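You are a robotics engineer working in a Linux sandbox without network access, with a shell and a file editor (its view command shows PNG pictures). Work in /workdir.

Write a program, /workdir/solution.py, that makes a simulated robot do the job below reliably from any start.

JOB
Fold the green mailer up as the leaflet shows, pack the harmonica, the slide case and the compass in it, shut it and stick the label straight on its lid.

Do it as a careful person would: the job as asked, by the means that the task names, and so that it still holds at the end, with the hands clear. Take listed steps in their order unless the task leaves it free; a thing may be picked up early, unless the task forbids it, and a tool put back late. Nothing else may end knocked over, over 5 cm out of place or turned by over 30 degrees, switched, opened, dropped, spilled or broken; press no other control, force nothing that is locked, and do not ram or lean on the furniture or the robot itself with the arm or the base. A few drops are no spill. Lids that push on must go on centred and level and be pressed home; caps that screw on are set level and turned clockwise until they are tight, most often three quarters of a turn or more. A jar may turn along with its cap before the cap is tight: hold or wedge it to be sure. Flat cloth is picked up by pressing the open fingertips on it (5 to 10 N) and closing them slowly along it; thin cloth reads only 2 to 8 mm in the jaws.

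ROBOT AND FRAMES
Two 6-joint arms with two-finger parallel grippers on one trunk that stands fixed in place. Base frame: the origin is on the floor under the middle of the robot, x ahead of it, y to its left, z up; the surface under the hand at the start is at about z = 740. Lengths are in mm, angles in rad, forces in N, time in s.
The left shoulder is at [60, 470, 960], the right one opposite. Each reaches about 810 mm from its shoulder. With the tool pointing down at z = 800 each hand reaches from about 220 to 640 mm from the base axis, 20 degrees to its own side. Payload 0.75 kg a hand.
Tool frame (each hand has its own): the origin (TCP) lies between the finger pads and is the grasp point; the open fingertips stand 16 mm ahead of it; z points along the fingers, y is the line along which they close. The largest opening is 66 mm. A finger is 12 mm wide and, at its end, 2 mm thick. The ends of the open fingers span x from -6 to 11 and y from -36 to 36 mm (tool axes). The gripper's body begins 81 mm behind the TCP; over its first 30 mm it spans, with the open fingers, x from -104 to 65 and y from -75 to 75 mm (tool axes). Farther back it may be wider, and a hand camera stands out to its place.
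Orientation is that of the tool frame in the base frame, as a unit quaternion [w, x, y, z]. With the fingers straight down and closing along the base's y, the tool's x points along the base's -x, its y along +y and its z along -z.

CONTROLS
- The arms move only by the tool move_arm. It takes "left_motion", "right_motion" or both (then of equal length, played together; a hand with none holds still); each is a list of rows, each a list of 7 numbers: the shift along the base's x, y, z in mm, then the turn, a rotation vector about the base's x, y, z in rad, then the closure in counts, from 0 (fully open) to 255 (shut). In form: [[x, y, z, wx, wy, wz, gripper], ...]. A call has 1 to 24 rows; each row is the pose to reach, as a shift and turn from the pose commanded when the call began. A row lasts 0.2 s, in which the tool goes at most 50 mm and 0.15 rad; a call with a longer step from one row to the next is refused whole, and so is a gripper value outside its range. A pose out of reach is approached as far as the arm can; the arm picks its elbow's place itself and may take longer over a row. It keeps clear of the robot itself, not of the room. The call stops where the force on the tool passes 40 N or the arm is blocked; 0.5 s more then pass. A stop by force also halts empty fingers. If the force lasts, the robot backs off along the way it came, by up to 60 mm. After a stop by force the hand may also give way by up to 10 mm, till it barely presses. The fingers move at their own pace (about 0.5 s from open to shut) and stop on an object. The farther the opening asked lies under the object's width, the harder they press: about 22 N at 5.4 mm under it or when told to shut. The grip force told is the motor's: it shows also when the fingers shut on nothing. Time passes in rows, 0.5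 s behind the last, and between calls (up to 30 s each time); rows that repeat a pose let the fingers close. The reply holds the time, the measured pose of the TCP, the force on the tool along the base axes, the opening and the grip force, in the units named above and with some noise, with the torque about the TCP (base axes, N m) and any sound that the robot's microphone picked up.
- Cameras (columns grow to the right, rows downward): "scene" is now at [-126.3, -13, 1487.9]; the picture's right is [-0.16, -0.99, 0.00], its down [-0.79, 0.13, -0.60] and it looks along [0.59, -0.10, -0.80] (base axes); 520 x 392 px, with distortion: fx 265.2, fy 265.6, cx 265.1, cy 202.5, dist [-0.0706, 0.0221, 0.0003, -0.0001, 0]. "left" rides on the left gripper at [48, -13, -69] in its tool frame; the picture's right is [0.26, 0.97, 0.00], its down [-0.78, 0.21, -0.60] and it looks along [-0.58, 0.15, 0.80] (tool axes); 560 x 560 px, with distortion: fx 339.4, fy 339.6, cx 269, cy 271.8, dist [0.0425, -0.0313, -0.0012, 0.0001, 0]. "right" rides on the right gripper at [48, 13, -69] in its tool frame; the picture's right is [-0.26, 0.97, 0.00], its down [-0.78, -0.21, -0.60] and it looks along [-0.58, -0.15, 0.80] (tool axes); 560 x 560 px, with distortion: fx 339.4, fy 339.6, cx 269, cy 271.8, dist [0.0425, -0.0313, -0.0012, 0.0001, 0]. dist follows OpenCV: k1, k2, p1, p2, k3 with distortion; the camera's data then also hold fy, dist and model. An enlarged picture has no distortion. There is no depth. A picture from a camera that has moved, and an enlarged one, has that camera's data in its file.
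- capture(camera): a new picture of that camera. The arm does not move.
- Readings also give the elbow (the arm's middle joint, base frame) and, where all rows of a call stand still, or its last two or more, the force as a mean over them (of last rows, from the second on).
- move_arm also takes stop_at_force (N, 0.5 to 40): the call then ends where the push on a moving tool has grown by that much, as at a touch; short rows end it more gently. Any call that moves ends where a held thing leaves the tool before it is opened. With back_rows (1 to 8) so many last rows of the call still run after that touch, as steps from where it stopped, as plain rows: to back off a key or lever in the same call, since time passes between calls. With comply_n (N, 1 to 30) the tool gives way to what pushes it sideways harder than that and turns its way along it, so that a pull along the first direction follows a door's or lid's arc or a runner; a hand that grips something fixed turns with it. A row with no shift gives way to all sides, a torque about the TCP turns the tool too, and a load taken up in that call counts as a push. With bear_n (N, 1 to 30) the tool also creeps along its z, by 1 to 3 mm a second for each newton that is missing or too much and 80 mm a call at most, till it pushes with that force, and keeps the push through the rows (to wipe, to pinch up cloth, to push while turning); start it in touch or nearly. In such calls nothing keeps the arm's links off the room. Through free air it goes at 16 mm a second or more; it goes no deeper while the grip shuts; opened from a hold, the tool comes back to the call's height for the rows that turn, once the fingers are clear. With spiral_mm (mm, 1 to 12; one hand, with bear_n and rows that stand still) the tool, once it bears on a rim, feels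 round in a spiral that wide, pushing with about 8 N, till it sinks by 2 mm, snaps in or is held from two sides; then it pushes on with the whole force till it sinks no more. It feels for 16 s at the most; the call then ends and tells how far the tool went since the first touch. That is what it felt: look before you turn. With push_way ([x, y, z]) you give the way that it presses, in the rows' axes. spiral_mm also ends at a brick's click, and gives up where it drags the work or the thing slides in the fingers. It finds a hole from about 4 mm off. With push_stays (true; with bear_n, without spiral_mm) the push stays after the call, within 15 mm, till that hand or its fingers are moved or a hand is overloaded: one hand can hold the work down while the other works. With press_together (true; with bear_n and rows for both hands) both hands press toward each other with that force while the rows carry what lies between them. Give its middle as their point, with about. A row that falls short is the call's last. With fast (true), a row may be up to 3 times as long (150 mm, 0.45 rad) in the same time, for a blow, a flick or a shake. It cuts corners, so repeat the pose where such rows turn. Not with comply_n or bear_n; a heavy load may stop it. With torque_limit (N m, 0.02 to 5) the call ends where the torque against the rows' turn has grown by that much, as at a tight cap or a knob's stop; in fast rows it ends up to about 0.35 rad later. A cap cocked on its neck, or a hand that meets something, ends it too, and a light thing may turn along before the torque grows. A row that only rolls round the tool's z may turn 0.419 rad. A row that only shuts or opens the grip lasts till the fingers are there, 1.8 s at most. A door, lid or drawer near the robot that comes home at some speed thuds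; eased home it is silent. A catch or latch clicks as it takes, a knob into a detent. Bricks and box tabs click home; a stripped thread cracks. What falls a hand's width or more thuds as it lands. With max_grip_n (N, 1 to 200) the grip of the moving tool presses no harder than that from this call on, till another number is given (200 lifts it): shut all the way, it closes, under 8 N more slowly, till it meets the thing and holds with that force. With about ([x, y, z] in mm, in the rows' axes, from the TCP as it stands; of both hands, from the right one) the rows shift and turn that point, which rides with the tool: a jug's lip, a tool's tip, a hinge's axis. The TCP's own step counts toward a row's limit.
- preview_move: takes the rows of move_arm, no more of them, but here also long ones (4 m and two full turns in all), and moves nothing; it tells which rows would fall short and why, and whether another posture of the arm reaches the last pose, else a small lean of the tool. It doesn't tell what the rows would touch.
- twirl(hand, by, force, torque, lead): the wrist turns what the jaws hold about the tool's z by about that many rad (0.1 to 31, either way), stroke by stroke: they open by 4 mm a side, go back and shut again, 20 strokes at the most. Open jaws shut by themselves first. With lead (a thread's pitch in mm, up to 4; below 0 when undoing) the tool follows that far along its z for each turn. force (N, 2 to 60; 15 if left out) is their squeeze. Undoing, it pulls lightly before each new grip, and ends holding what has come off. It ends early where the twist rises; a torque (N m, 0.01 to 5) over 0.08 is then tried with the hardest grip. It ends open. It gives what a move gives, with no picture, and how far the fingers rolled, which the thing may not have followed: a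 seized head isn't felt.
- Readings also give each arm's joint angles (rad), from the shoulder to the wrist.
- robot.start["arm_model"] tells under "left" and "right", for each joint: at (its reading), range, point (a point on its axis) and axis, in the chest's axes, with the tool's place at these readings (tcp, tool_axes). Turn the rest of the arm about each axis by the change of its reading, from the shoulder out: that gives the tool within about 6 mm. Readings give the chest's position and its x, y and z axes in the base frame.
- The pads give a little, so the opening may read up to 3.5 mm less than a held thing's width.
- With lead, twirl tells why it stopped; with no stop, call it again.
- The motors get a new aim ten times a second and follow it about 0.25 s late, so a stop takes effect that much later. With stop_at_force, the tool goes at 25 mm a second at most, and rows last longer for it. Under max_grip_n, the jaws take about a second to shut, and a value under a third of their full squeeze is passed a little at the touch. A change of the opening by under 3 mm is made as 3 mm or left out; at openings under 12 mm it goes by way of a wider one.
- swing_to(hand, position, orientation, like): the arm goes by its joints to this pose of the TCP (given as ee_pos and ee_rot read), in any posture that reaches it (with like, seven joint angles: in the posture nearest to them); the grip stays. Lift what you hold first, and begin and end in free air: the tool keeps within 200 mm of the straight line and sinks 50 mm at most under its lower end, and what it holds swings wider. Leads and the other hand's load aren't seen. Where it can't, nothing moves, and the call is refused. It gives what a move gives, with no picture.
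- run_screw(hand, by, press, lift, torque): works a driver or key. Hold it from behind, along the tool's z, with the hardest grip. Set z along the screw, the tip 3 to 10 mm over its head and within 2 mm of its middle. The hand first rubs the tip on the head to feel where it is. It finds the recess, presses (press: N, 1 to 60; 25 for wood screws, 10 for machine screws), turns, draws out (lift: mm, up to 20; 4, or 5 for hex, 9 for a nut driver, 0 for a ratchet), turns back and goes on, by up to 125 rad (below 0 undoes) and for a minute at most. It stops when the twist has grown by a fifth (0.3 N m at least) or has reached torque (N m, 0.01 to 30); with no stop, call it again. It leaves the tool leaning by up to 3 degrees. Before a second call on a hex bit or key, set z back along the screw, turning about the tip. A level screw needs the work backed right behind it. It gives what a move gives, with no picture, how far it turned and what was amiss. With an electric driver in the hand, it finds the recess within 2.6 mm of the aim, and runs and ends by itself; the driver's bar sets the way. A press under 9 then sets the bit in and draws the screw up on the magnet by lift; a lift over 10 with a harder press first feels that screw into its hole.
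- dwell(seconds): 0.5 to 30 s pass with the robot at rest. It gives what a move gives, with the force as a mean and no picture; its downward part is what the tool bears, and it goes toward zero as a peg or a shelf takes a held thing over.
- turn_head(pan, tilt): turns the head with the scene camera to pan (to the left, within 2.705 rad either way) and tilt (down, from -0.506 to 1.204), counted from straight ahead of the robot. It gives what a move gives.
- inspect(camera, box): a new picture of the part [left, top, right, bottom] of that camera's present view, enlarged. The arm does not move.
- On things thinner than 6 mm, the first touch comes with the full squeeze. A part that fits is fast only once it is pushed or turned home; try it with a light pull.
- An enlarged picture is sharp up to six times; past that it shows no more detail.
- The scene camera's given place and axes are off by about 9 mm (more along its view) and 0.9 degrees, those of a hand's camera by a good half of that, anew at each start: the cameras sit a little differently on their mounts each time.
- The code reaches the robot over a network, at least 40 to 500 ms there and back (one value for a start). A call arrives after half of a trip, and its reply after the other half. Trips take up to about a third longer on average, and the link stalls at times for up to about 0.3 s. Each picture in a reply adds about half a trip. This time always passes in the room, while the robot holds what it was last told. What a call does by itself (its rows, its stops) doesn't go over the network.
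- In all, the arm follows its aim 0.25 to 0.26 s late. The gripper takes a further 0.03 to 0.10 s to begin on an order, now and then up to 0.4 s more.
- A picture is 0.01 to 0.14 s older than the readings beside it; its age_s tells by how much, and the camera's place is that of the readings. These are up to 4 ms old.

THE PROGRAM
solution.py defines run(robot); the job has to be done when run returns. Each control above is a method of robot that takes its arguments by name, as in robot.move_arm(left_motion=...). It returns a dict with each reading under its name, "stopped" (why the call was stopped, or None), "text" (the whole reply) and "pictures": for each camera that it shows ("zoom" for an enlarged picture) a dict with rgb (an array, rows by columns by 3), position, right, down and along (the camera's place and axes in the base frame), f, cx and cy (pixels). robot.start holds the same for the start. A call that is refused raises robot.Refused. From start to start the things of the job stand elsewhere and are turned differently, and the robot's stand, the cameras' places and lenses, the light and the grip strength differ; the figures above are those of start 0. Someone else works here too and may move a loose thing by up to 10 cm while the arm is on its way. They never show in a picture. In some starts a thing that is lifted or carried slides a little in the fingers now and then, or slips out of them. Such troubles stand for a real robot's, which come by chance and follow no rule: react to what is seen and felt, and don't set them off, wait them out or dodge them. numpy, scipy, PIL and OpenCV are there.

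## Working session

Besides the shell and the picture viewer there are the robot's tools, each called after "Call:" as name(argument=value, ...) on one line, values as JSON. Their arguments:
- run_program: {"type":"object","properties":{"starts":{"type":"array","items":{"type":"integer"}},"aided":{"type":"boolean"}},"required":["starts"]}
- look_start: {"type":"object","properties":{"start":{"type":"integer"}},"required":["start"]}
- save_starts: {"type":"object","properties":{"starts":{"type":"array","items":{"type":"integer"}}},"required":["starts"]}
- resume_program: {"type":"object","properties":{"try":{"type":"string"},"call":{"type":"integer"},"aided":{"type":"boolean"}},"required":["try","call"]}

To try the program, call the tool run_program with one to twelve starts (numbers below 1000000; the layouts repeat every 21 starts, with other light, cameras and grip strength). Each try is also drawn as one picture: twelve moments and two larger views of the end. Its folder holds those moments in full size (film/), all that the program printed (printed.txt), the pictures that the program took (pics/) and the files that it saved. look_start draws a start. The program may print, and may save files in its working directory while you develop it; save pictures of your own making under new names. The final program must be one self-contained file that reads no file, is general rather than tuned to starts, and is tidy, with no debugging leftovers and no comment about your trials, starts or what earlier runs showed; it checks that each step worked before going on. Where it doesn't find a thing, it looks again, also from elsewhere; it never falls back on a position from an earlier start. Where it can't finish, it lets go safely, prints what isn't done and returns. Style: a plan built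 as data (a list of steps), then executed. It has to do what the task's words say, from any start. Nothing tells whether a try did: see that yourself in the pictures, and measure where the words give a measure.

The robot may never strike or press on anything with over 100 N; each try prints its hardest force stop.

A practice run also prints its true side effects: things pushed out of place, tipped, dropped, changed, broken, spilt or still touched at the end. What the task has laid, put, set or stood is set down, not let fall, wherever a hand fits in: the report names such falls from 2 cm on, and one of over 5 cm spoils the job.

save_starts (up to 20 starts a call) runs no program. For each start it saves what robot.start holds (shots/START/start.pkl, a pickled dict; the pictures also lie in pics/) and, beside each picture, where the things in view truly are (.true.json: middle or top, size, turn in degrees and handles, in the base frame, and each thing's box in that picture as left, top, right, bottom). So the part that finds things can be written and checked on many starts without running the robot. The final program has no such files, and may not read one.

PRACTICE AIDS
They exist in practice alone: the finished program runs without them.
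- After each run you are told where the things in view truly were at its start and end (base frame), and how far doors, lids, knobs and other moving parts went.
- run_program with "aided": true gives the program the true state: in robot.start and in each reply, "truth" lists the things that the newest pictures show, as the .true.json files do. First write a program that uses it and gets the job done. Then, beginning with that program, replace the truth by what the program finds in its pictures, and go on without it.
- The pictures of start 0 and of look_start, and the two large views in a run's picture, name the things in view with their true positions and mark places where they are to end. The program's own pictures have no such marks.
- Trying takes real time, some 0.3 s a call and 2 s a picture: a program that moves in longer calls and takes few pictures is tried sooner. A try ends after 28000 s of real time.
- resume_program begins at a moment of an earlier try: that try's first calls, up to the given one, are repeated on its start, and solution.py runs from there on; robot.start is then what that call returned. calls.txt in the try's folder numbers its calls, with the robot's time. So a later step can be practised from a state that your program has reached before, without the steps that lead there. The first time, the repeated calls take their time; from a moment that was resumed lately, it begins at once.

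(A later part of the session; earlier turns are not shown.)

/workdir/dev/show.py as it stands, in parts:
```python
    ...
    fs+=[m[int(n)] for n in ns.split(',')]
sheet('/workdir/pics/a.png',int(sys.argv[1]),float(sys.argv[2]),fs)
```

Call:
run_program(starts=[20,42,43,45,47,49,51,53])

```text
start 20: the program ran to its end; ended at 1289 s after 662 calls; force stops 0; side effects: none; picture: runs/104_start20/film.png
truly, at the start (base frame, mm): green mailer middle [307.0, -31.0, 741.0], turned -61.0 degrees; harmonica middle [403.0, -475.0, 757.0], turned 124.0 degrees; green mailer inside top [310.0, -29.0, 743.0], turned -61.0 degrees; slide case middle [559.0, -404.0, 756.0], turned 125.0 degrees; compass middle [466.0, -414.0, 756.0], turned 101.0 degrees; label middle [357.0, 308.0, 815.0], turned -78.0 degrees; green mailer front wall middle [232.0, -73.0, 741.0], turned to 0.0 degrees (shut 90.0, open 0.0); green mailer back wall middle [381.0, 11.0, 741.0], turned to -0.0 degrees (shut 90.0, open 0.0); green mailer left outer wall middle [244.0, 80.0, 741.0], turned to -0.0 degrees (shut 90.0, open 0.0); green mailer left front ear middle [175.0, 33.0, 741.0], turned to -0.0 degrees (shut 90.0, open 0.0); green mailer left back ear middle [321.0, 115.0, 741.0], turned to 0.0 degrees (shut 90.0, open 0.0); green mailer left wall top middle [228.0, 109.0, 741.0], turned to 0.0 degrees (shut 90.0, open 0.0); green mailer right outer wall middle [369.0, -142.0, 741.0], turned to -0.0 degrees (shut 90.0, open 0.0); green mailer left inner wall middle [213.0, 136.0, 741.0], turned to 0.0 degrees (shut 90.0, open 0.0); green mailer right front ear middle [292.0, -177.0, 741.0], turned to -0.0 degrees (shut 90.0, open 0.0); green mailer right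 back ear middle [439.0, -94.0, 741.0], turned to 0.0 degrees (shut 90.0, open 0.0)
truly, at the end (base frame, mm): green mailer middle [404.0, 2.0, 741.0], turned -89.0 degrees; green mailer inside top [408.0, 2.0, 743.0], turned -89.0 degrees; label middle [405.0, -15.0, 799.0], turned -89.0 degrees; label feeder middle [401.0, 317.0, 777.0], turned -78.0 degrees; keepsake board middle [475.0, -432.0, 744.0], turned 121.0 degrees; green mailer left wall top middle [402.0, 97.0, 800.0], turned to 81.4 degrees (shut 90.0, open 0.0); green mailer right wall top middle [405.0, -93.0, 799.0], turned to 93.4 degrees (shut 90.0, open 0.0); green mailer left front ear middle [371.0, 96.0, 769.0], turned to 89.5 degrees (shut 90.0, open 0.0); green mailer left outer wall middle [402.0, 100.0, 771.0], turned to 89.6 degrees (shut 90.0, open 0.0); green mailer right front ear middle [374.0, -94.0, 769.0], turned to 89.5 degrees (shut 90.0, open 0.0); green mailer left inner wall middle [402.0, 93.0, 772.0], turned to 97.8 degrees (shut 90.0, open 0.0); green mailer right outer wall middle [406.0, -97.0, 771.0], turned to 89.5 degrees (shut 90.0, open 0.0); green mailer left lid wing middle [403.0, 88.0, 776.0], turned to 92.2 degrees (shut 90.0, open 0.0); green mailer right inner wall middle [405.0, -90.0, 771.0], turned to 85.8 degrees (shut 90.0, open 0.0); green mailer right lid wing middle [406.0, -84.0, 776.0], turned to 93.0 degrees (shut 90.0, open 0.0); green mailer left back ear middle [433.0, 97.0, 769.0], turned to 89.5 degrees (shut 90.0, open 0.0)
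truly, parts that move: green mailer front wall turns from 90 (shut) to 0 (open) degrees: 0 at the start, 0 to 142.6 on the way, 89.4 at the end; green mailer back wall turns from 90 (shut) to 0 (open) degrees: -0 at the start, -0 to 138.5 on the way, 91 at the end; green mailer left outer wall turns from 90 (shut) to 0 (open) degrees: -0 at the start, -0 to 90.4 on the way, 89.6 at the end; green mailer left front ear turns from 90 (shut) to 0 (open) degrees: -0 at the start, -17.6 to 154 on the way, 89.5 at the end; green mailer left back ear turns from 90 (shut) to 0 (open) degrees: 0 at the start, -1.2 to 149.2 on the way, 89.5 at the end; green mailer left wall top turns from 90 (shut) to 0 (open) degrees: 0 at the start, 0 to 98.4 on the way, 81.4 at the end; green mailer right outer wall turns from 90 (shut) to 0 (open) degrees: -0 at the start, -0 to 92.3 on the way, 89.5 at the end; green mailer left inner wall turns from 90 (shut) to 0 (open) degrees: 0 at the start, 0 to 103.1 on the way, 97.8 at the end
The mailer is folded, packed, shut and labelled.

start 42: the program ran to its end; ended at 1292 s after 691 calls; force stops 0; side effects: none; picture: runs/104_start42/film.png
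truly, at the start (base frame, mm): green mailer middle [363.0, -69.0, 741.0], turned -113.0 degrees; harmonica middle [482.0, -531.0, 757.0], turned -179.0 degrees; green mailer inside top [367.0, -71.0, 743.0], turned -113.0 degrees; slide case middle [508.0, -362.0, 756.0], turned -178.0 degrees; compass middle [465.0, -445.0, 756.0], turned 158.0 degrees; label middle [400.0, 259.0, 815.0], turned -92.0 degrees; green mailer front wall middle [285.0, -36.0, 741.0], turned to 0.0 degrees (shut 90.0, open 0.0); green mailer left front ear middle [333.0, 74.0, 741.0], turned to -0.0 degrees (shut 90.0, open 0.0); green mailer right front ear middle [239.0, -147.0, 741.0], turned to -0.0 degrees (shut 90.0, open 0.0); green mailer left outer wall middle [413.0, 48.0, 741.0], turned to -0.0 degrees (shut 90.0, open 0.0); green mailer left wall top middle [426.0, 78.0, 741.0], turned to 0.0 degrees (shut 90.0, open 0.0); green mailer right outer wall middle [314.0, -187.0, 741.0], turned to -0.0 degrees (shut 90.0, open 0.0); green mailer back wall middle [442.0, -103.0, 741.0], turned to -0.0 degrees (shut 90.0, open 0.0); green mailer left inner wall middle [438.0, 107.0, 741.0], turned to 0.0 degrees (shut 90.0, open 0.0); green mailer right wall top middle [301.0, -216.0, 741.0], turned to 0.0 degrees (shut 90.0, open 0.0); green mailer left back ear middle [488.0, 8.0, 741.0], turned to 0.0 degrees (shut 90.0, open 0.0)
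truly, at the end (base frame, mm): green mailer middle [382.0, -102.0, 741.0], turned -73.0 degrees; harmonica middle [410.0, -97.0, 752.0], turned -72.0 degrees; green mailer inside top [385.0, -101.0, 743.0], turned -73.0 degrees; slide case middle [355.0, -76.0, 751.0], turned 107.0 degrees; compass middle [413.0, -113.0, 769.0], turned 69.0 degrees; label middle [400.0, 259.0, 815.0], turned -92.0 degrees; label feeder middle [445.0, 258.0, 777.0], turned -92.0 degrees; keepsake board middle [485.0, -446.0, 744.0], turned 178.0 degrees; green mailer right lid wing middle [439.0, -175.0, 855.0], turned to 92.3 degrees (shut 90.0, open 0.0); green mailer right wall top middle [409.0, -193.0, 799.0], turned to 93.6 degrees (shut 90.0, open 0.0); green mailer right front ear middle [378.0, -202.0, 770.0], turned to 89.5 degrees (shut 90.0, open 0.0); green mailer right outer wall middle [410.0, -196.0, 771.0], turned to 89.5 degrees (shut 90.0, open 0.0); green mailer right inner wall middle [408.0, -189.0, 771.0], turned to 85.7 degrees (shut 90.0, open 0.0); green mailer tuck flap middle [415.0, -92.0, 925.0], turned to 49.3 degrees (shut 90.0, open 0.0); green mailer right back ear middle [439.0, -184.0, 769.0], turned to 89.5 degrees (shut 90.0, open 0.0); green mailer front wall middle [327.0, -118.0, 770.0], turned to 89.2 degrees (shut 90.0, open 0.0)
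truly, parts that move: green mailer front wall turns from 90 (shut) to 0 (open) degrees: 0 at the start, 0 to 141.7 on the way, 89.2 at the end; green mailer left front ear turns from 90 (shut) to 0 (open) degrees: -0 at the start, -14.3 to 148.8 on the way, 89.5 at the end; green mailer right front ear turns from 90 (shut) to 0 (open) degrees: -0 at the start, -14.3 to 146.6 on the way, 89.5 at the end; green mailer left outer wall turns from 90 (shut) to 0 (open) degrees: -0 at the start, -0 to 90.5 on the way, 89.6 at the end; green mailer left wall top turns from 90 (shut) to 0 (open) degrees: 0 at the start, 0 to 99.3 on the way, 80.5 at the end; green mailer right outer wall turns from 90 (shut) to 0 (open) degrees: -0 at the start, -0 to 91.7 on the way, 89.5 at the end; green mailer back wall turns from 90 (shut) to 0 (open) degrees: -0 at the start, -0.1 to 138.3 on the way, 89.9 at the end; green mailer left inner wall turns from 90 (shut) to 0 (open) degrees: 0 at the start, 0 to 106.6 on the way, 98.7 at the end
Trouble while trying to fold the tuck flap: a place is out of reach
Trouble while trying to fold the tuck flap: the flap is not between the fingers
Trouble while trying to fold the tuck flap: the flap is not between the fingers
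Not done: fold the tuck flap; shut the lid; lay the label on the lid; press the label on

start 43: the program ran to its end; ended at 1156 s after 668 calls; force stops 0; side effects: none; picture: runs/104_start43/film.png
truly, at the start (base frame, mm): green mailer middle [341.0, -29.0, 741.0], turned -77.0 degrees; harmonica middle [454.0, -462.0, 757.0], turned -168.0 degrees; green mailer inside top [345.0, -28.0, 743.0], turned -77.0 degrees; slide case middle [447.0, -291.0, 756.0], turned -167.0 degrees; compass middle [421.0, -381.0, 756.0], turned 169.0 degrees; label middle [363.0, 381.0, 815.0], turned -98.0 degrees; green mailer left outer wall middle [311.0, 95.0, 741.0], turned to -0.0 degrees (shut 90.0, open 0.0); green mailer back wall middle [424.0, -9.0, 741.0], turned to -0.0 degrees (shut 90.0, open 0.0); green mailer left back ear middle [395.0, 107.0, 741.0], turned to 0.0 degrees (shut 90.0, open 0.0); green mailer left wall top middle [304.0, 127.0, 741.0], turned to 0.0 degrees (shut 90.0, open 0.0); green mailer front wall middle [258.0, -48.0, 741.0], turned to 0.0 degrees (shut 90.0, open 0.0); green mailer left front ear middle [231.0, 68.0, 741.0], turned to -0.0 degrees (shut 90.0, open 0.0); green mailer left inner wall middle [297.0, 158.0, 741.0], turned to 0.0 degrees (shut 90.0, open 0.0); green mailer lid middle [506.0, 11.0, 741.0], turned to -0.0 degrees (shut 90.0, open 0.0); green mailer left lid wing middle [482.0, 116.0, 741.0], turned to 0.0 degrees (shut 90.0, open 0.0); keepsake board middle [441.0, -378.0, 744.0], turned -171.0 degrees
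truly, at the end (base frame, mm): green mailer middle [397.0, 10.0, 741.0], turned -86.0 degrees; green mailer inside top [401.0, 10.0, 743.0], turned -86.0 degrees; slide case middle [381.0, 42.0, 751.0], turned 93.0 degrees; label middle [403.0, -5.0, 800.0], turned -86.0 degrees; label feeder middle [407.0, 375.0, 777.0], turned -98.0 degrees; keepsake board middle [441.0, -378.0, 744.0], turned -171.0 degrees; green mailer left wall top middle [390.0, 105.0, 800.0], turned to 81.8 degrees (shut 90.0, open 0.0); green mailer left front ear middle [358.0, 102.0, 769.0], turned to 89.5 degrees (shut 90.0, open 0.0); green mailer left outer wall middle [390.0, 108.0, 771.0], turned to 89.6 degrees (shut 90.0, open 0.0); green mailer right wall top middle [404.0, -85.0, 799.0], turned to 93.3 degrees (shut 90.0, open 0.0); green mailer left inner wall middle [390.0, 101.0, 772.0], turned to 97.5 degrees (shut 90.0, open 0.0); green mailer left lid wing middle [391.0, 95.0, 776.0], turned to 95.1 degrees (shut 90.0, open 0.0); green mailer right front ear middle [372.0, -87.0, 769.0], turned to 89.5 degrees (shut 90.0, open 0.0); green mailer left back ear middle [421.0, 107.0, 769.0], turned to 89.5 degrees (shut 90.0, open 0.0); green mailer right outer wall middle [404.0, -88.0, 771.0], turned to 89.5 degrees (shut 90.0, open 0.0); green mailer right inner wall middle [404.0, -81.0, 771.0], turned to 86.0 degrees (shut 90.0, open 0.0)
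truly, parts that move: green mailer left outer wall turns from 90 (shut) to 0 (open) degrees: -0 at the start, -0 to 90.5 on the way, 89.6 at the end; green mailer back wall turns from 90 (shut) to 0 (open) degrees: -0 at the start, -0.1 to 137.9 on the way, 91 at the end; green mailer left back ear turns from 90 (shut) to 0 (open) degrees: 0 at the start, -1.3 to 153.9 on the way, 89.5 at the end; green mailer left wall top turns from 90 (shut) to 0 (open) degrees: 0 at the start, 0 to 99.1 on the way, 81.8 at the end; green mailer front wall turns from 90 (shut) to 0 (open) degrees: 0 at the start, 0 to 142.6 on the way, 89.4 at the end; green mailer left front ear turns from 90 (shut) to 0 (open) degrees: -0 at the start, -17.6 to 150.4 on the way, 89.5 at the end; green mailer left inner wall turns from 90 (shut) to 0 (open) degrees: 0 at the start, -0.1 to 104.2 on the way, 97.5 at the end; green mailer lid turns from 90 (shut) to 0 (open) degrees: -0 at the start, -3.7 to 91.5 on the way, 91.5 at the end
Trouble while trying to lay the label on the lid: the mailer was moved
The mailer is folded, packed, shut and labelled.

start 45: the program ran to its end; ended at 1183 s after 690 calls; force stops 0; side effects: none; picture: runs/104_start45/film.png
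truly, at the start (base frame, mm): green mailer middle [341.0, -36.0, 741.0], turned -76.0 degrees; harmonica middle [459.0, -432.0, 757.0], turned 110.0 degrees; green mailer inside top [345.0, -35.0, 743.0], turned -76.0 degrees; slide case middle [628.0, -401.0, 756.0], turned 111.0 degrees; compass middle [535.0, -388.0, 756.0], turned 87.0 degrees; label middle [419.0, 265.0, 815.0], turned -90.0 degrees; green mailer right inner wall middle [388.0, -222.0, 741.0], turned to 0.0 degrees (shut 90.0, open 0.0); green mailer front wall middle [258.0, -57.0, 741.0], turned to 0.0 degrees (shut 90.0, open 0.0); green mailer left front ear middle [230.0, 59.0, 741.0], turned to -0.0 degrees (shut 90.0, open 0.0); green mailer right wall top middle [380.0, -191.0, 741.0], turned to 0.0 degrees (shut 90.0, open 0.0); green mailer left outer wall middle [310.0, 87.0, 741.0], turned to -0.0 degrees (shut 90.0, open 0.0); green mailer right front ear middle [288.0, -173.0, 741.0], turned to -0.0 degrees (shut 90.0, open 0.0); green mailer left wall top middle [302.0, 119.0, 741.0], turned to 0.0 degrees (shut 90.0, open 0.0); green mailer right outer wall middle [372.0, -160.0, 741.0], turned to -0.0 degrees (shut 90.0, open 0.0); green mailer back wall middle [424.0, -15.0, 741.0], turned to -0.0 degrees (shut 90.0, open 0.0); green mailer left back ear middle [393.0, 100.0, 741.0], turned to 0.0 degrees (shut 90.0, open 0.0)
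truly, at the end (base frame, mm): green mailer middle [387.0, 6.0, 741.0], turned -86.0 degrees; green mailer inside top [391.0, 6.0, 743.0], turned -86.0 degrees; label middle [392.0, -11.0, 799.0], turned -85.0 degrees; label feeder middle [464.0, 265.0, 777.0], turned -90.0 degrees; keepsake board middle [541.0, -407.0, 744.0], turned 107.0 degrees; green mailer left wall top middle [380.0, 101.0, 800.0], turned to 80.8 degrees (shut 90.0, open 0.0); green mailer left front ear middle [348.0, 99.0, 769.0], turned to 89.5 degrees (shut 90.0, open 0.0); green mailer left outer wall middle [380.0, 104.0, 771.0], turned to 89.6 degrees (shut 90.0, open 0.0); green mailer right wall top middle [394.0, -89.0, 799.0], turned to 93.5 degrees (shut 90.0, open 0.0); green mailer left inner wall middle [380.0, 97.0, 772.0], turned to 98.4 degrees (shut 90.0, open 0.0); green mailer left lid wing middle [381.0, 92.0, 776.0], turned to 93.6 degrees (shut 90.0, open 0.0); green mailer right front ear middle [363.0, -91.0, 769.0], turned to 89.5 degrees (shut 90.0, open 0.0); green mailer left back ear middle [411.0, 103.0, 769.0], turned to 89.5 degrees (shut 90.0, open 0.0); green mailer right outer wall middle [395.0, -92.0, 771.0], turned to 89.5 degrees (shut 90.0, open 0.0); green mailer right inner wall middle [394.0, -85.0, 771.0], turned to 85.8 degrees (shut 90.0, open 0.0); green mailer right lid wing middle [394.0, -80.0, 776.0], turned to 92.2 degrees (shut 90.0, open 0.0)
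truly, parts that move: green mailer right inner wall turns from 90 (shut) to 0 (open) degrees: 0 at the start, 0 to 102.7 on the way, 85.8 at the end; green mailer front wall turns from 90 (shut) to 0 (open) degrees: 0 at the start, 0 to 140.9 on the way, 89.4 at the end; green mailer left front ear turns from 90 (shut) to 0 (open) degrees: -0 at the start, -12.8 to 152.2 on the way, 89.5 at the end; green mailer right wall top turns from 90 (shut) to 0 (open) degrees: 0 at the start, 0 to 98.3 on the way, 93.5 at the end; green mailer left outer wall turns from 90 (shut) to 0 (open) degrees: -0 at the start, -0 to 90.5 on the way, 89.6 at the end; green mailer right front ear turns from 90 (shut) to 0 (open) degrees: -0 at the start, -12.8 to 146.7 on the way, 89.5 at the end; green mailer left wall top turns from 90 (shut) to 0 (open) degrees: 0 at the start, 0 to 98.1 on the way, 80.8 at the end; green mailer right outer wall turns from 90 (shut) to 0 (open) degrees: -0 at the start, -0 to 91.6 on the way, 89.5 at the end
The mailer is folded, packed, shut and labelled.

start 47: the program ran to its end; ended at 1509 s after 751 calls; force stops 0; side effects: none; picture: runs/104_start47/film.png
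truly, at the start (base frame, mm): green mailer middle [340.0, -68.0, 741.0], turned -117.0 degrees; harmonica middle [285.0, -373.0, 757.0], turned 53.0 degrees; green mailer inside top [344.0, -70.0, 743.0], turned -117.0 degrees; slide case middle [402.0, -498.0, 756.0], turned 54.0 degrees; compass middle [363.0, -412.0, 756.0], turned 30.0 degrees; label middle [343.0, 278.0, 815.0], turned -92.0 degrees; green mailer front wall middle [265.0, -29.0, 741.0], turned to 0.0 degrees (shut 90.0, open 0.0); green mailer right front ear middle [210.0, -135.0, 741.0], turned to -0.0 degrees (shut 90.0, open 0.0); green mailer left front ear middle [321.0, 77.0, 741.0], turned to -0.0 degrees (shut 90.0, open 0.0); green mailer right outer wall middle [281.0, -181.0, 741.0], turned to -0.0 degrees (shut 90.0, open 0.0); green mailer left outer wall middle [399.0, 45.0, 741.0], turned to -0.0 degrees (shut 90.0, open 0.0); green mailer back wall middle [416.0, -108.0, 741.0], turned to -0.0 degrees (shut 90.0, open 0.0); green mailer right wall top middle [266.0, -210.0, 741.0], turned to 0.0 degrees (shut 90.0, open 0.0); green mailer left wall top middle [414.0, 74.0, 741.0], turned to 0.0 degrees (shut 90.0, open 0.0); green mailer right back ear middle [360.0, -213.0, 741.0], turned to 0.0 degrees (shut 90.0, open 0.0); green mailer left back ear middle [470.0, -1.0, 741.0], turned to 0.0 degrees (shut 90.0, open 0.0)
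truly, at the end (base frame, mm): green mailer middle [401.0, 16.0, 741.0], turned -88.0 degrees; harmonica middle [437.0, 13.0, 752.0], turned 91.0 degrees; green mailer inside top [405.0, 16.0, 743.0], turned -88.0 degrees; slide case middle [385.0, 49.0, 751.0], turned -178.0 degrees; label middle [407.0, 0.0, 799.0], turned -87.0 degrees; keepsake board middle [350.0, -428.0, 744.0], turned 50.0 degrees; label feeder middle [388.0, 277.0, 777.0], turned -92.0 degrees; green mailer left wall top middle [397.0, 111.0, 800.0], turned to 80.1 degrees (shut 90.0, open 0.0); green mailer left front ear middle [365.0, 109.0, 769.0], turned to 89.5 degrees (shut 90.0, open 0.0); green mailer left outer wall middle [397.0, 114.0, 771.0], turned to 89.6 degrees (shut 90.0, open 0.0); green mailer left inner wall middle [397.0, 107.0, 772.0], turned to 99.1 degrees (shut 90.0, open 0.0); green mailer right wall top middle [406.0, -80.0, 799.0], turned to 93.6 degrees (shut 90.0, open 0.0); green mailer left lid wing middle [398.0, 100.0, 776.0], turned to 96.3 degrees (shut 90.0, open 0.0); green mailer left back ear middle [428.0, 112.0, 769.0], turned to 89.5 degrees (shut 90.0, open 0.0); green mailer right front ear middle [374.0, -81.0, 769.0], turned to 89.5 degrees (shut 90.0, open 0.0); green mailer right outer wall middle [406.0, -83.0, 771.0], turned to 89.5 degrees (shut 90.0, open 0.0)
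truly, parts that move: green mailer front wall turns from 90 (shut) to 0 (open) degrees: 0 at the start, 0 to 142.2 on the way, 89.4 at the end; green mailer right front ear turns from 90 (shut) to 0 (open) degrees: -0 at the start, -16.1 to 145.4 on the way, 89.5 at the end; green mailer left front ear turns from 90 (shut) to 0 (open) degrees: -0 at the start, -16.1 to 148 on the way, 89.5 at the end; green mailer right outer wall turns from 90 (shut) to 0 (open) degrees: -0 at the start, -0 to 91.8 on the way, 89.5 at the end; green mailer left outer wall turns from 90 (shut) to 0 (open) degrees: -0 at the start, -0 to 90.5 on the way, 89.6 at the end; green mailer back wall turns from 90 (shut) to 0 (open) degrees: -0 at the start, -0 to 138.2 on the way, 91 at the end; green mailer right wall top turns from 90 (shut) to 0 (open) degrees: 0 at the start, 0 to 98.1 on the way, 93.6 at the end; green mailer left wall top turns from 90 (shut) to 0 (open) degrees: 0 at the start, 0 to 98.3 on the way, 80.1 at the end
Trouble while trying to lock the right side wall: the side wall's tabs did not take
The mailer is folded, packed, shut and labelled.

start 49: the program ran to its end; ended at 1386 s after 705 calls; force stops 0; side effects: none; picture: runs/104_start49/film.png
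truly, at the start (base frame, mm): green mailer middle [357.0, -20.0, 741.0], turned -119.0 degrees; harmonica middle [600.0, -446.0, 757.0], turned -82.0 degrees; green mailer inside top [360.0, -22.0, 743.0], turned -119.0 degrees; slide case middle [429.0, -440.0, 756.0], turned -81.0 degrees; compass middle [517.0, -473.0, 756.0], turned -105.0 degrees; label middle [359.0, 285.0, 815.0], turned -89.0 degrees; green mailer front wall middle [282.0, 21.0, 741.0], turned to 0.0 degrees (shut 90.0, open 0.0); green mailer left outer wall middle [418.0, 92.0, 741.0], turned to -0.0 degrees (shut 90.0, open 0.0); green mailer back wall middle [432.0, -61.0, 741.0], turned to -0.0 degrees (shut 90.0, open 0.0); green mailer left front ear middle [340.0, 125.0, 741.0], turned to -0.0 degrees (shut 90.0, open 0.0); green mailer left wall top middle [434.0, 120.0, 741.0], turned to 0.0 degrees (shut 90.0, open 0.0); green mailer left back ear middle [488.0, 45.0, 741.0], turned to 0.0 degrees (shut 90.0, open 0.0); green mailer right outer wall middle [295.0, -132.0, 741.0], turned to -0.0 degrees (shut 90.0, open 0.0); green mailer right front ear middle [225.0, -85.0, 741.0], turned to -0.0 degrees (shut 90.0, open 0.0); green mailer left inner wall middle [449.0, 148.0, 741.0], turned to 0.0 degrees (shut 90.0, open 0.0); green mailer right back ear middle [373.0, -166.0, 741.0], turned to 0.0 degrees (shut 90.0, open 0.0)
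truly, at the end (base frame, mm): green mailer middle [395.0, 0.0, 741.0], turned -88.0 degrees; green mailer inside top [399.0, 0.0, 743.0], turned -88.0 degrees; label middle [399.0, -13.0, 799.0], turned -88.0 degrees; label feeder middle [404.0, 286.0, 777.0], turned -89.0 degrees; keepsake board middle [514.0, -453.0, 744.0], turned -85.0 degrees; green mailer left wall top middle [391.0, 95.0, 800.0], turned to 80.2 degrees (shut 90.0, open 0.0); green mailer right wall top middle [399.0, -95.0, 799.0], turned to 93.2 degrees (shut 90.0, open 0.0); green mailer right front ear middle [367.0, -96.0, 769.0], turned to 89.5 degrees (shut 90.0, open 0.0); green mailer left front ear middle [359.0, 94.0, 769.0], turned to 89.5 degrees (shut 90.0, open 0.0); green mailer left outer wall middle [391.0, 99.0, 771.0], turned to 89.6 degrees (shut 90.0, open 0.0); green mailer right outer wall middle [399.0, -98.0, 771.0], turned to 89.5 degrees (shut 90.0, open 0.0); green mailer left inner wall middle [391.0, 91.0, 772.0], turned to 99.0 degrees (shut 90.0, open 0.0); green mailer right inner wall middle [399.0, -91.0, 771.0], turned to 86.1 degrees (shut 90.0, open 0.0); green mailer right lid wing middle [399.0, -86.0, 776.0], turned to 92.6 degrees (shut 90.0, open 0.0); green mailer left lid wing middle [392.0, 85.0, 776.0], turned to 95.3 degrees (shut 90.0, open 0.0); green mailer left back ear middle [422.0, 96.0, 769.0], turned to 89.5 degrees (shut 90.0, open 0.0)
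truly, parts that move: green mailer front wall turns from 90 (shut) to 0 (open) degrees: 0 at the start, 0 to 142.9 on the way, 89.4 at the end; green mailer left outer wall turns from 90 (shut) to 0 (open) degrees: -0 at the start, -0 to 90.5 on the way, 89.6 at the end; green mailer back wall turns from 90 (shut) to 0 (open) degrees: -0 at the start, -0 to 138.3 on the way, 91 at the end; green mailer left front ear turns from 90 (shut) to 0 (open) degrees: -0 at the start, -18.3 to 151.5 on the way, 89.5 at the end; green mailer left wall top turns from 90 (shut) to 0 (open) degrees: 0 at the start, -0.2 to 98.2 on the way, 80.2 at the end; green mailer left back ear turns from 90 (shut) to 0 (open) degrees: 0 at the start, -1.2 to 151.4 on the way, 89.5 at the end; green mailer right outer wall turns from 90 (shut) to 0 (open) degrees: -0 at the start, -0 to 92 on the way, 89.5 at the end; green mailer right front ear turns from 90 (shut) to 0 (open) degrees: -0 at the start, -18.3 to 147.7 on the way, 89.5 at the end
The mailer is folded, packed, shut and labelled.

start 51: the program ran to its end; ended at 1350 s after 669 calls; force stops 0; side effects: none; picture: runs/104_start51/film.png
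truly, at the start (base frame, mm): green mailer middle [320.0, -61.0, 741.0], turned -89.0 degrees; harmonica middle [543.0, -371.0, 757.0], turned -60.0 degrees; green mailer inside top [324.0, -61.0, 743.0], turned -89.0 degrees; slide case middle [383.0, -432.0, 756.0], turned -59.0 degrees; compass middle [477.0, -428.0, 756.0], turned -83.0 degrees; label middle [396.0, 296.0, 815.0], turned -65.0 degrees; green mailer front wall middle [235.0, -63.0, 741.0], turned to 0.0 degrees (shut 90.0, open 0.0); green mailer left outer wall middle [318.0, 66.0, 741.0], turned to -0.0 degrees (shut 90.0, open 0.0); green mailer left front ear middle [234.0, 57.0, 741.0], turned to -0.0 degrees (shut 90.0, open 0.0); green mailer back wall middle [406.0, -60.0, 741.0], turned to -0.0 degrees (shut 90.0, open 0.0); green mailer left wall top middle [317.0, 98.0, 741.0], turned to 0.0 degrees (shut 90.0, open 0.0); green mailer left back ear middle [402.0, 60.0, 741.0], turned to 0.0 degrees (shut 90.0, open 0.0); green mailer left inner wall middle [316.0, 130.0, 741.0], turned to 0.0 degrees (shut 90.0, open 0.0); green mailer right front ear middle [238.0, -183.0, 741.0], turned to -0.0 degrees (shut 90.0, open 0.0); green mailer right outer wall middle [322.0, -189.0, 741.0], turned to -0.0 degrees (shut 90.0, open 0.0); keepsake board middle [468.0, -410.0, 744.0], turned -63.0 degrees
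truly, at the end (base frame, mm): green mailer middle [402.0, 11.0, 741.0], turned -88.0 degrees; green mailer inside top [406.0, 11.0, 743.0], turned -88.0 degrees; label middle [406.0, -5.0, 799.0], turned -87.0 degrees; label feeder middle [437.0, 315.0, 777.0], turned -65.0 degrees; keepsake board middle [468.0, -410.0, 744.0], turned -63.0 degrees; green mailer left wall top middle [398.0, 106.0, 800.0], turned to 80.7 degrees (shut 90.0, open 0.0); green mailer left front ear middle [366.0, 105.0, 769.0], turned to 89.5 degrees (shut 90.0, open 0.0); green mailer left outer wall middle [398.0, 109.0, 771.0], turned to 89.6 degrees (shut 90.0, open 0.0); green mailer left inner wall middle [398.0, 102.0, 772.0], turned to 98.5 degrees (shut 90.0, open 0.0); green mailer right wall top middle [406.0, -84.0, 799.0], turned to 93.2 degrees (shut 90.0, open 0.0); green mailer left lid wing middle [399.0, 96.0, 776.0], turned to 95.2 degrees (shut 90.0, open 0.0); green mailer right front ear middle [374.0, -86.0, 769.0], turned to 89.5 degrees (shut 90.0, open 0.0); green mailer left back ear middle [429.0, 107.0, 769.0], turned to 89.5 degrees (shut 90.0, open 0.0); green mailer right outer wall middle [406.0, -88.0, 771.0], turned to 89.5 degrees (shut 90.0, open 0.0); green mailer right inner wall middle [405.0, -81.0, 771.0], turned to 86.1 degrees (shut 90.0, open 0.0); green mailer right lid wing middle [406.0, -75.0, 776.0], turned to 92.5 degrees (shut 90.0, open 0.0)
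truly, parts that move: green mailer front wall turns from 90 (shut) to 0 (open) degrees: 0 at the start, 0 to 142.7 on the way, 89.4 at the end; green mailer left outer wall turns from 90 (shut) to 0 (open) degrees: -0 at the start, -0 to 90.5 on the way, 89.6 at the end; green mailer left front ear turns from 90 (shut) to 0 (open) degrees: -0 at the start, -17.7 to 152.7 on the way, 89.5 at the end; green mailer back wall turns from 90 (shut) to 0 (open) degrees: -0 at the start, -0 to 138.1 on the way, 90.9 at the end; green mailer left wall top turns from 90 (shut) to 0 (open) degrees: 0 at the start, 0 to 98.1 on the way, 80.7 at the end; green mailer left back ear turns from 90 (shut) to 0 (open) degrees: 0 at the start, -1.2 to 153.1 on the way, 89.5 at the end; green mailer left inner wall turns from 90 (shut) to 0 (open) degrees: 0 at the start, 0 to 105.2 on the way, 98.5 at the end; green mailer right front ear turns from 90 (shut) to 0 (open) degrees: -0 at the start, -17.7 to 145.3 on the way, 89.5 at the end
The mailer is folded, packed, shut and labelled.

start 53: the program ran to its end; ended at 1237 s after 654 calls; force stops 0; side effects: none; picture: runs/104_start53/film.png
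truly, at the start (base frame, mm): green mailer middle [356.0, -4.0, 741.0], turned -90.0 degrees; harmonica middle [378.0, -298.0, 757.0], turned 5.0 degrees; green mailer inside top [360.0, -4.0, 743.0], turned -90.0 degrees; slide case middle [365.0, -468.0, 756.0], turned 6.0 degrees; compass middle [402.0, -382.0, 756.0], turned -18.0 degrees; label middle [367.0, 372.0, 815.0], turned -97.0 degrees; green mailer front wall middle [271.0, -4.0, 741.0], turned to 0.0 degrees (shut 90.0, open 0.0); green mailer back wall middle [442.0, -5.0, 741.0], turned to -0.0 degrees (shut 90.0, open 0.0); keepsake board middle [382.0, -382.0, 744.0], turned 2.0 degrees; green mailer left outer wall middle [357.0, 123.0, 741.0], turned to -0.0 degrees (shut 90.0, open 0.0); green mailer right inner wall middle [355.0, -196.0, 741.0], turned to 0.0 degrees (shut 90.0, open 0.0); green mailer left front ear middle [272.0, 116.0, 741.0], turned to -0.0 degrees (shut 90.0, open 0.0); green mailer left back ear middle [441.0, 115.0, 741.0], turned to 0.0 degrees (shut 90.0, open 0.0); green mailer left wall top middle [357.0, 156.0, 741.0], turned to 0.0 degrees (shut 90.0, open 0.0); green mailer right outer wall middle [355.0, -132.0, 741.0], turned to -0.0 degrees (shut 90.0, open 0.0); green mailer right wall top middle [355.0, -164.0, 741.0], turned to 0.0 degrees (shut 90.0, open 0.0)
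truly, at the end (base frame, mm): green mailer middle [396.0, 11.0, 741.0], turned -86.0 degrees; harmonica middle [432.0, 6.0, 752.0], turned 93.0 degrees; green mailer inside top [400.0, 11.0, 743.0], turned -86.0 degrees; label middle [399.0, -5.0, 799.0], turned -86.0 degrees; label feeder middle [412.0, 366.0, 777.0], turned -97.0 degrees; keepsake board middle [381.0, -382.0, 744.0], turned 2.0 degrees; green mailer left wall top middle [390.0, 106.0, 800.0], turned to 80.5 degrees (shut 90.0, open 0.0); green mailer left front ear middle [358.0, 104.0, 769.0], turned to 89.5 degrees (shut 90.0, open 0.0); green mailer left outer wall middle [389.0, 109.0, 771.0], turned to 89.6 degrees (shut 90.0, open 0.0); green mailer left inner wall middle [390.0, 102.0, 772.0], turned to 98.7 degrees (shut 90.0, open 0.0); green mailer right wall top middle [403.0, -84.0, 799.0], turned to 93.7 degrees (shut 90.0, open 0.0); green mailer left lid wing middle [391.0, 96.0, 776.0], turned to 95.3 degrees (shut 90.0, open 0.0); green mailer left back ear middle [421.0, 108.0, 769.0], turned to 89.5 degrees (shut 90.0, open 0.0); green mailer right front ear middle [371.0, -86.0, 769.0], turned to 89.5 degrees (shut 90.0, open 0.0); green mailer right outer wall middle [403.0, -87.0, 771.0], turned to 89.5 degrees (shut 90.0, open 0.0); green mailer right inner wall middle [403.0, -80.0, 771.0], turned to 85.6 degrees (shut 90.0, open 0.0)
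truly, parts that move: green mailer front wall turns from 90 (shut) to 0 (open) degrees: 0 at the start, 0 to 142.3 on the way, 89.4 at the end; green mailer back wall turns from 90 (shut) to 0 (open) degrees: -0 at the start, -0 to 138 on the way, 91 at the end; green mailer left outer wall turns from 90 (shut) to 0 (open) degrees: -0 at the start, -0 to 90.5 on the way, 89.6 at the end; green mailer right inner wall turns from 90 (shut) to 0 (open) degrees: 0 at the start, 0 to 107.4 on the way, 85.6 at the end; green mailer left front ear turns from 90 (shut) to 0 (open) degrees: -0 at the start, -16.4 to 150.6 on the way, 89.5 at the end; green mailer left back ear turns from 90 (shut) to 0 (open) degrees: 0 at the start, -1.2 to 152.6 on the way, 89.5 at the end; green mailer left wall top turns from 90 (shut) to 0 (open) degrees: 0 at the start, -0.1 to 98.3 on the way, 80.5 at the end; green mailer right outer wall turns from 90 (shut) to 0 (open) degrees: -0 at the start, -0 to 91.7 on the way, 89.5 at the end
The mailer is folded, packed, shut and labelled.
```

View /workdir/runs/104_start42/film.png

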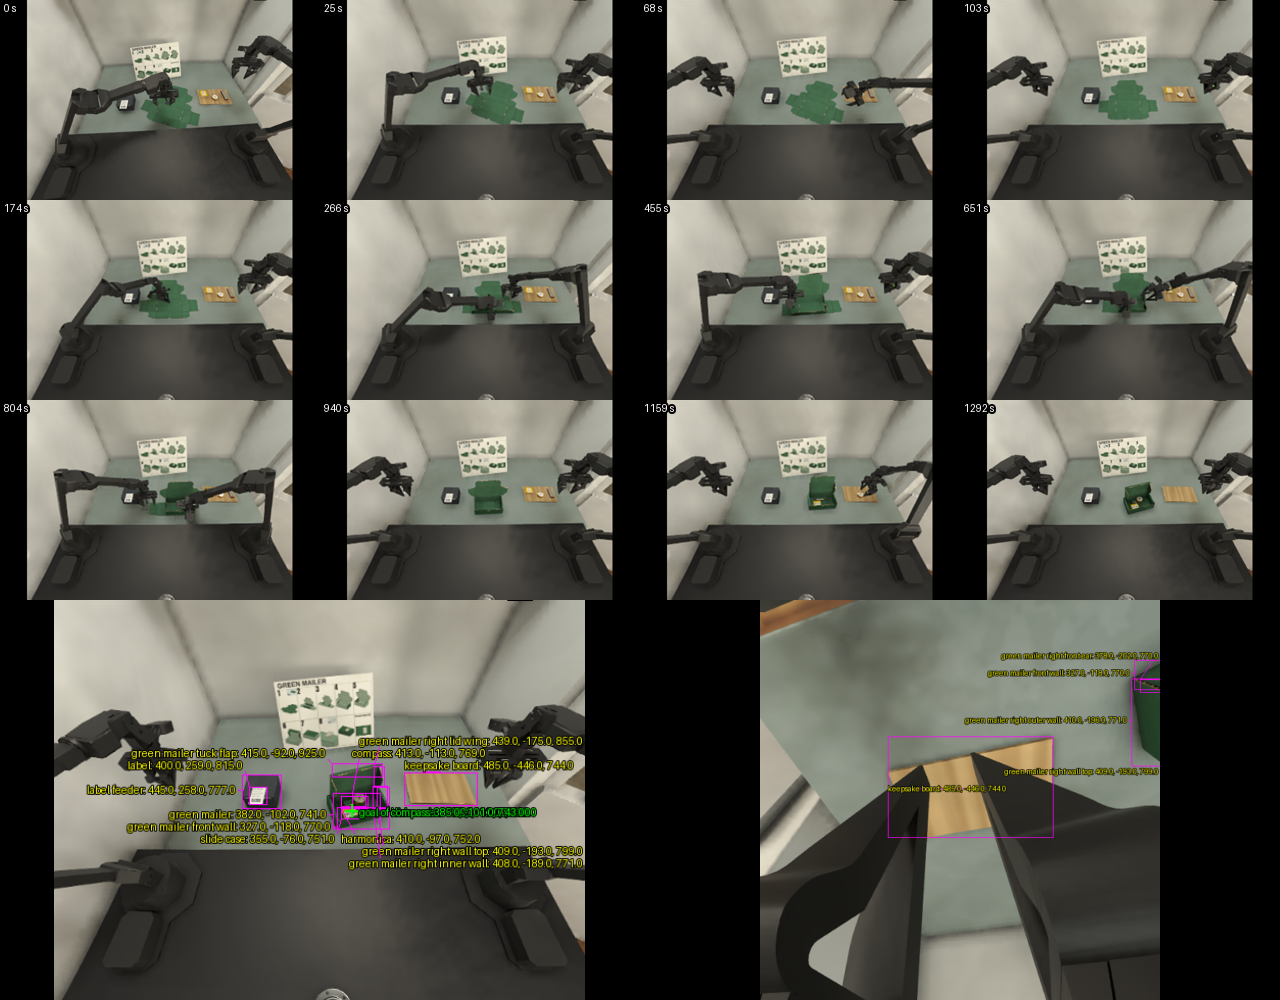

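```bash
cd /workdir && cp solution.py dev/solution_104.py; ls runs/104_start42; ls runs/104_start42/pics | tail -70 | grep png | tr '\n' ' '; sed -n '470,700p' runs/104_start42/calls.txt | cut -c1-100 | awk '{printf "%s | ", $0}' | cut -c1-7000
```

```text
calls.txt
film
film.png
pics
printed.txt
solution.py
587_zoom.png 590_zoom.png 596_zoom.png 597_zoom.png 600_right.png 608_zoom.png 609_right.png 619_right.png 623_zoom.png 624_zoom.png 628_right.png 638_zoom.png 639_right.png 646_right.png 650_zoom.png 651_zoom.png 656_right.png 667_zoom.png 668_right.png 676_right.png 680_zoom.png 683_zoom.png 686_zoom.png 693_zoom.png 696_zoom.png 711_zoom.png 712_zoom.png 715_zoom.png 723_zoom.png 724_zoom.png 727_zoom.png 730_zoom.png 737_zoom.png 740_zoom.png 749_zoom.png 470 923.1 s swing_to | 471 924.5 s swing_to | 472 924.8 s inspect | 473 927.0 s move_arm | 474 929.3 s move_arm | 475 929.5 s inspect | 476 932.3 s move_arm | 477 935.3 s move_arm | 478 936.9 s swing_to | 479 938.4 s swing_to | 480 939.8 s swing_to | 481 940.0 s inspect | 482 941.9 s swing_to | 483 943.3 s swing_to | 484 944.8 s swing_to | 485 946.4 s swing_to | 486 946.6 s inspect | 487 948.8 s move_arm | 488 951.7 s move_arm | 489 952.0 s inspect | 490 953.7 s swing_to | 491 955.1 s swing_to | 492 956.6 s swing_to | 493 959.0 s move_arm | 494 964.5 s move_arm | 495 981.3 s dwell | 496 985.0 s move_arm | 497 988.6 s move_arm | 498 990.3 s swing_to | 499 991.8 s swing_to | 500 993.3 s swing_to | 501 994.8 s swing_to | 502 996.3 s swing_to | 503 997.8 s swing_to | 504 999.3 s swing_to | 505 999.5 s inspect | 506 1000.4 s inspect | 507 1002.1 s swing_to | 508 1003.5 s swing_to | 509 1005.0 s swing_to | 510 1005.3 s inspect | 511 1007.6 s move_arm | 512 1010.5 s move_arm | 513 1010.8 s inspect | 514 1012.5 s swing_to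 | 515 1013.9 s swing_to | 516 1015.4 s swing_to | 517 1017.7 s move_arm | 518 1023.2 s move_arm | 519 1040.0 s dwell | 520 1043.7 s move_arm | 521 1047.3 s move_arm | 522 1048.8 s swing_to | 523 1050.3 s swing_to | 524 1051.8 s swing_to | 525 1053.2 s swing_to | 526 1054.7 s swing_to | 527 1056.2 s swing_to | 528 1056.5 s inspect | 529 1057.0 s inspect | 530 1059.4 s swing_to | 531 1060.9 s swing_to | 532 1062.4 s swing_to | 533 1062.7 s inspect | 534 1064.8 s move_arm | 535 1067.2 s move_arm | 536 1067.5 s inspect | 537 1071.6 s move_arm | 538 1074.6 s move_arm | 539 1076.1 s swing_to | 540 1077.6 s swing_to | 541 1079.2 s swing_to | 542 1079.4 s inspect | 543 1079.9 s inspect | 544 1082.3 s swing_to | 545 1084.1 s move_arm | 546 1084.3 s capture | 547 1086.5 s move_arm | 548 1089.8 s move_arm | 549 1091.8 s move_arm | 550 1093.5 s swing_to | 551 1095.0 s swing_to | 552 1096.3 s swing_to | 553 1097.5 s swing_to | 554 1097.7 s inspect | 555 1098.3 s capture | 556 1100.8 s move_arm | 557 1102.1 s move_arm | 558 1103.8 s move_arm | 559 1105.8 s move_arm | 560 1107.2 s swing_to | 561 1108.7 s swing_to | 562 1110.2 s swing_to | 563 1111.3 s move_arm | 564 1111.5 s capture | 565 1113.2 s swing_to | 566 1114.7 s swing_to | 567 1116.2 s swing_to | 568 1116.5 s inspect | 569 1116.9 s inspect | 570 1118.8 s swing_to | 571 1120.3 s swing_to | 572 1122.0 s move_arm | 573 1122.2 s capture | 574 1124.3 s move_arm | 575 1126.7 s move_arm | 576 1128.6 s move_arm | 577 1130.4 s swing_to | 578 1132.0 s swing_to | 579 1133.6 s swing_to | 580 1135.2 s swing_to | 581 1136.8 s swing_to | 582 1138.4 s swing_to | 583 1138.6 s inspect | 584 1139.1 s capture | 585 1141.6 s move_arm | 586 1142.9 s move_arm | 587 1144.5 s move_arm | 588 1146.4 s move_arm | 589 1147.6 s swing_to | 590 1149.1 s move_arm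 | 591 1149.3 s capture | 592 1151.0 s swing_to | 593 1152.5 s swing_to | 594 1154.0 s swing_to | 595 1154.3 s inspect | 596 1154.7 s inspect | 597 1156.3 s swing_to | 598 1157.7 s swing_to | 599 1159.5 s move_arm | 600 1159.7 s capture | 601 1161.6 s move_arm | 602 1163.9 s move_arm | 603 1165.9 s move_arm | 604 1167.3 s swing_to | 605 1168.9 s swing_to | 606 1170.3 s swing_to | 607 1171.8 s swing_to | 608 1173.3 s swing_to | 609 1174.8 s swing_to | 610 1176.0 s swing_to | 611 1176.2 s inspect | 612 1176.7 s capture | 613 1179.8 s move_arm | 614 1181.2 s move_arm | 615 1182.7 s move_arm | 616 1184.7 s move_arm | 617 1186.0 s swing_to | 618 1187.3 s swing_to | 619 1188.4 s move_arm | 620 1188.7 s capture | 621 1190.4 s swing_to | 622 1191.9 s swing_to | 623 1193.5 s swing_to | 624 1193.7 s inspect | 625 1195.9 s swing_to | 626 1197.3 s swing_to | 627 1197.5 s inspect | 628 1199.1 s move_arm | 629 1200.5 s move_arm | 630 1200.7 s inspect | 631 1202.5 s move_arm | 632 1205.0 s move_arm | 633 1206.6 s move_arm | 634 1208.2 s move_arm | 635 1209.6 s swing_to | 636 1210.9 s swing_to | 637 1211.2 s inspect | 638 1213.6 s swing_to | 639 1215.2 s swing_to | 640 1215.5 s inspect | 641 1217.8 s move_arm | 642 1219.8 s move_arm | 643 1224.8 s move_arm | 644 1225.8 s swing_to | 645 1226.8 s swing_to | 646 1227.9 s move_arm | 647 1228.8 s swing_to | 648 1229.8 s swing_to | 649 1231.2 s move_arm | 650 1233.6 s move_arm | 651 1234.6 s swing_to | 652 1236.2 s swing_to | 653 1237.8 s swing_to | 654 1238.0 s inspect | 655 1239.0 s inspect | 656 1241.3 s swing_to | 657 1242.9 s swing_to | 658 1243.3 s inspect | 659 1245.7 s move_arm | 660 1246.6 s move_arm | 661 1248.6 s move_arm | 662 1250.1 s move_arm | 663 1252.7 s move_arm | 664 1254.5 s swing_to | 665 1256.2 s swing_to | 666 1256.4 s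 inspect | 667 1257.3 s inspect | 668 1259.5 s swing_to | 669 1260.9 s swing_to | 670 1261.2 s inspect | 671 1262.8 s move_arm | 672 1264.1 s move_arm | 673 1264.4 s inspect | 674 1266.2 s move_arm | 675 1268.5 s move_arm | 676 1269.9 s move_arm | 677 1271.5 s move_arm | 678 1273.0 s swing_to | 679 1274.4 s swing_to | 680 1274.6 s inspect | 681 1276.9 s swing_to | 682 1278.5 s swing_to | 683 1278.7 s inspect | 684 1281.1 s move_arm | 685 1282.0 s move_arm | 686 1284.0 s move_arm | 687 1285.5 s move_arm | 688 1287.9 s move_arm | 689 1289.6 s swing_to | 690 1291.2 s swing_to | 691 1291.5 s inspect | 
```

```bash
cd /workdir && cat > dev/mont.py <<'E'
"""mont.py cols height RUN first last [kinds] -> pics/a.png : the program's own pictures of an unaided run"""
import sys,glob,os,cv2,numpy as np
cols,h,run,a,b=int(sys.argv[1]),int(sys.argv[2]),sys.argv[3],int(sys.argv[4]),int(sys.argv[5]); kinds=sys.argv[6:] 
fs=[f for f in sorted(glob.glob(f'/workdir/runs/{run}/pics/*.png')) if a<=int(os.path.basename(f).split('_')[0])<=b and (not kinds or any(k in os.path.basename(f) for k in kinds))]
ims=[]
for f in fs:
    im=cv2.imread(f); s=h/max(im.shape[:2]); im=cv2.resize(im,None,fx=s,fy=s,interpolation=cv2.INTER_AREA)
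    t=np.zeros((h,h,3),np.uint8); t[:im.shape[0],:im.shape[1]]=im[:h,:h]
    cv2.putText(t,os.path.basename(f)[:-4],(3,14),0,.45,(0,255,255),1); ims.append(t)
while len(ims)%cols: ims.append(np.zeros((h,h,3),np.uint8))
cv2.imwrite('/workdir/pics/a.png',np.vstack([np.hstack(ims[i:i+cols]) for i in range(0,len(ims),cols)])); print(len(fs))
E
python3 dev/mont.py 6 260 104_start42 580 750
```

```text
37
```

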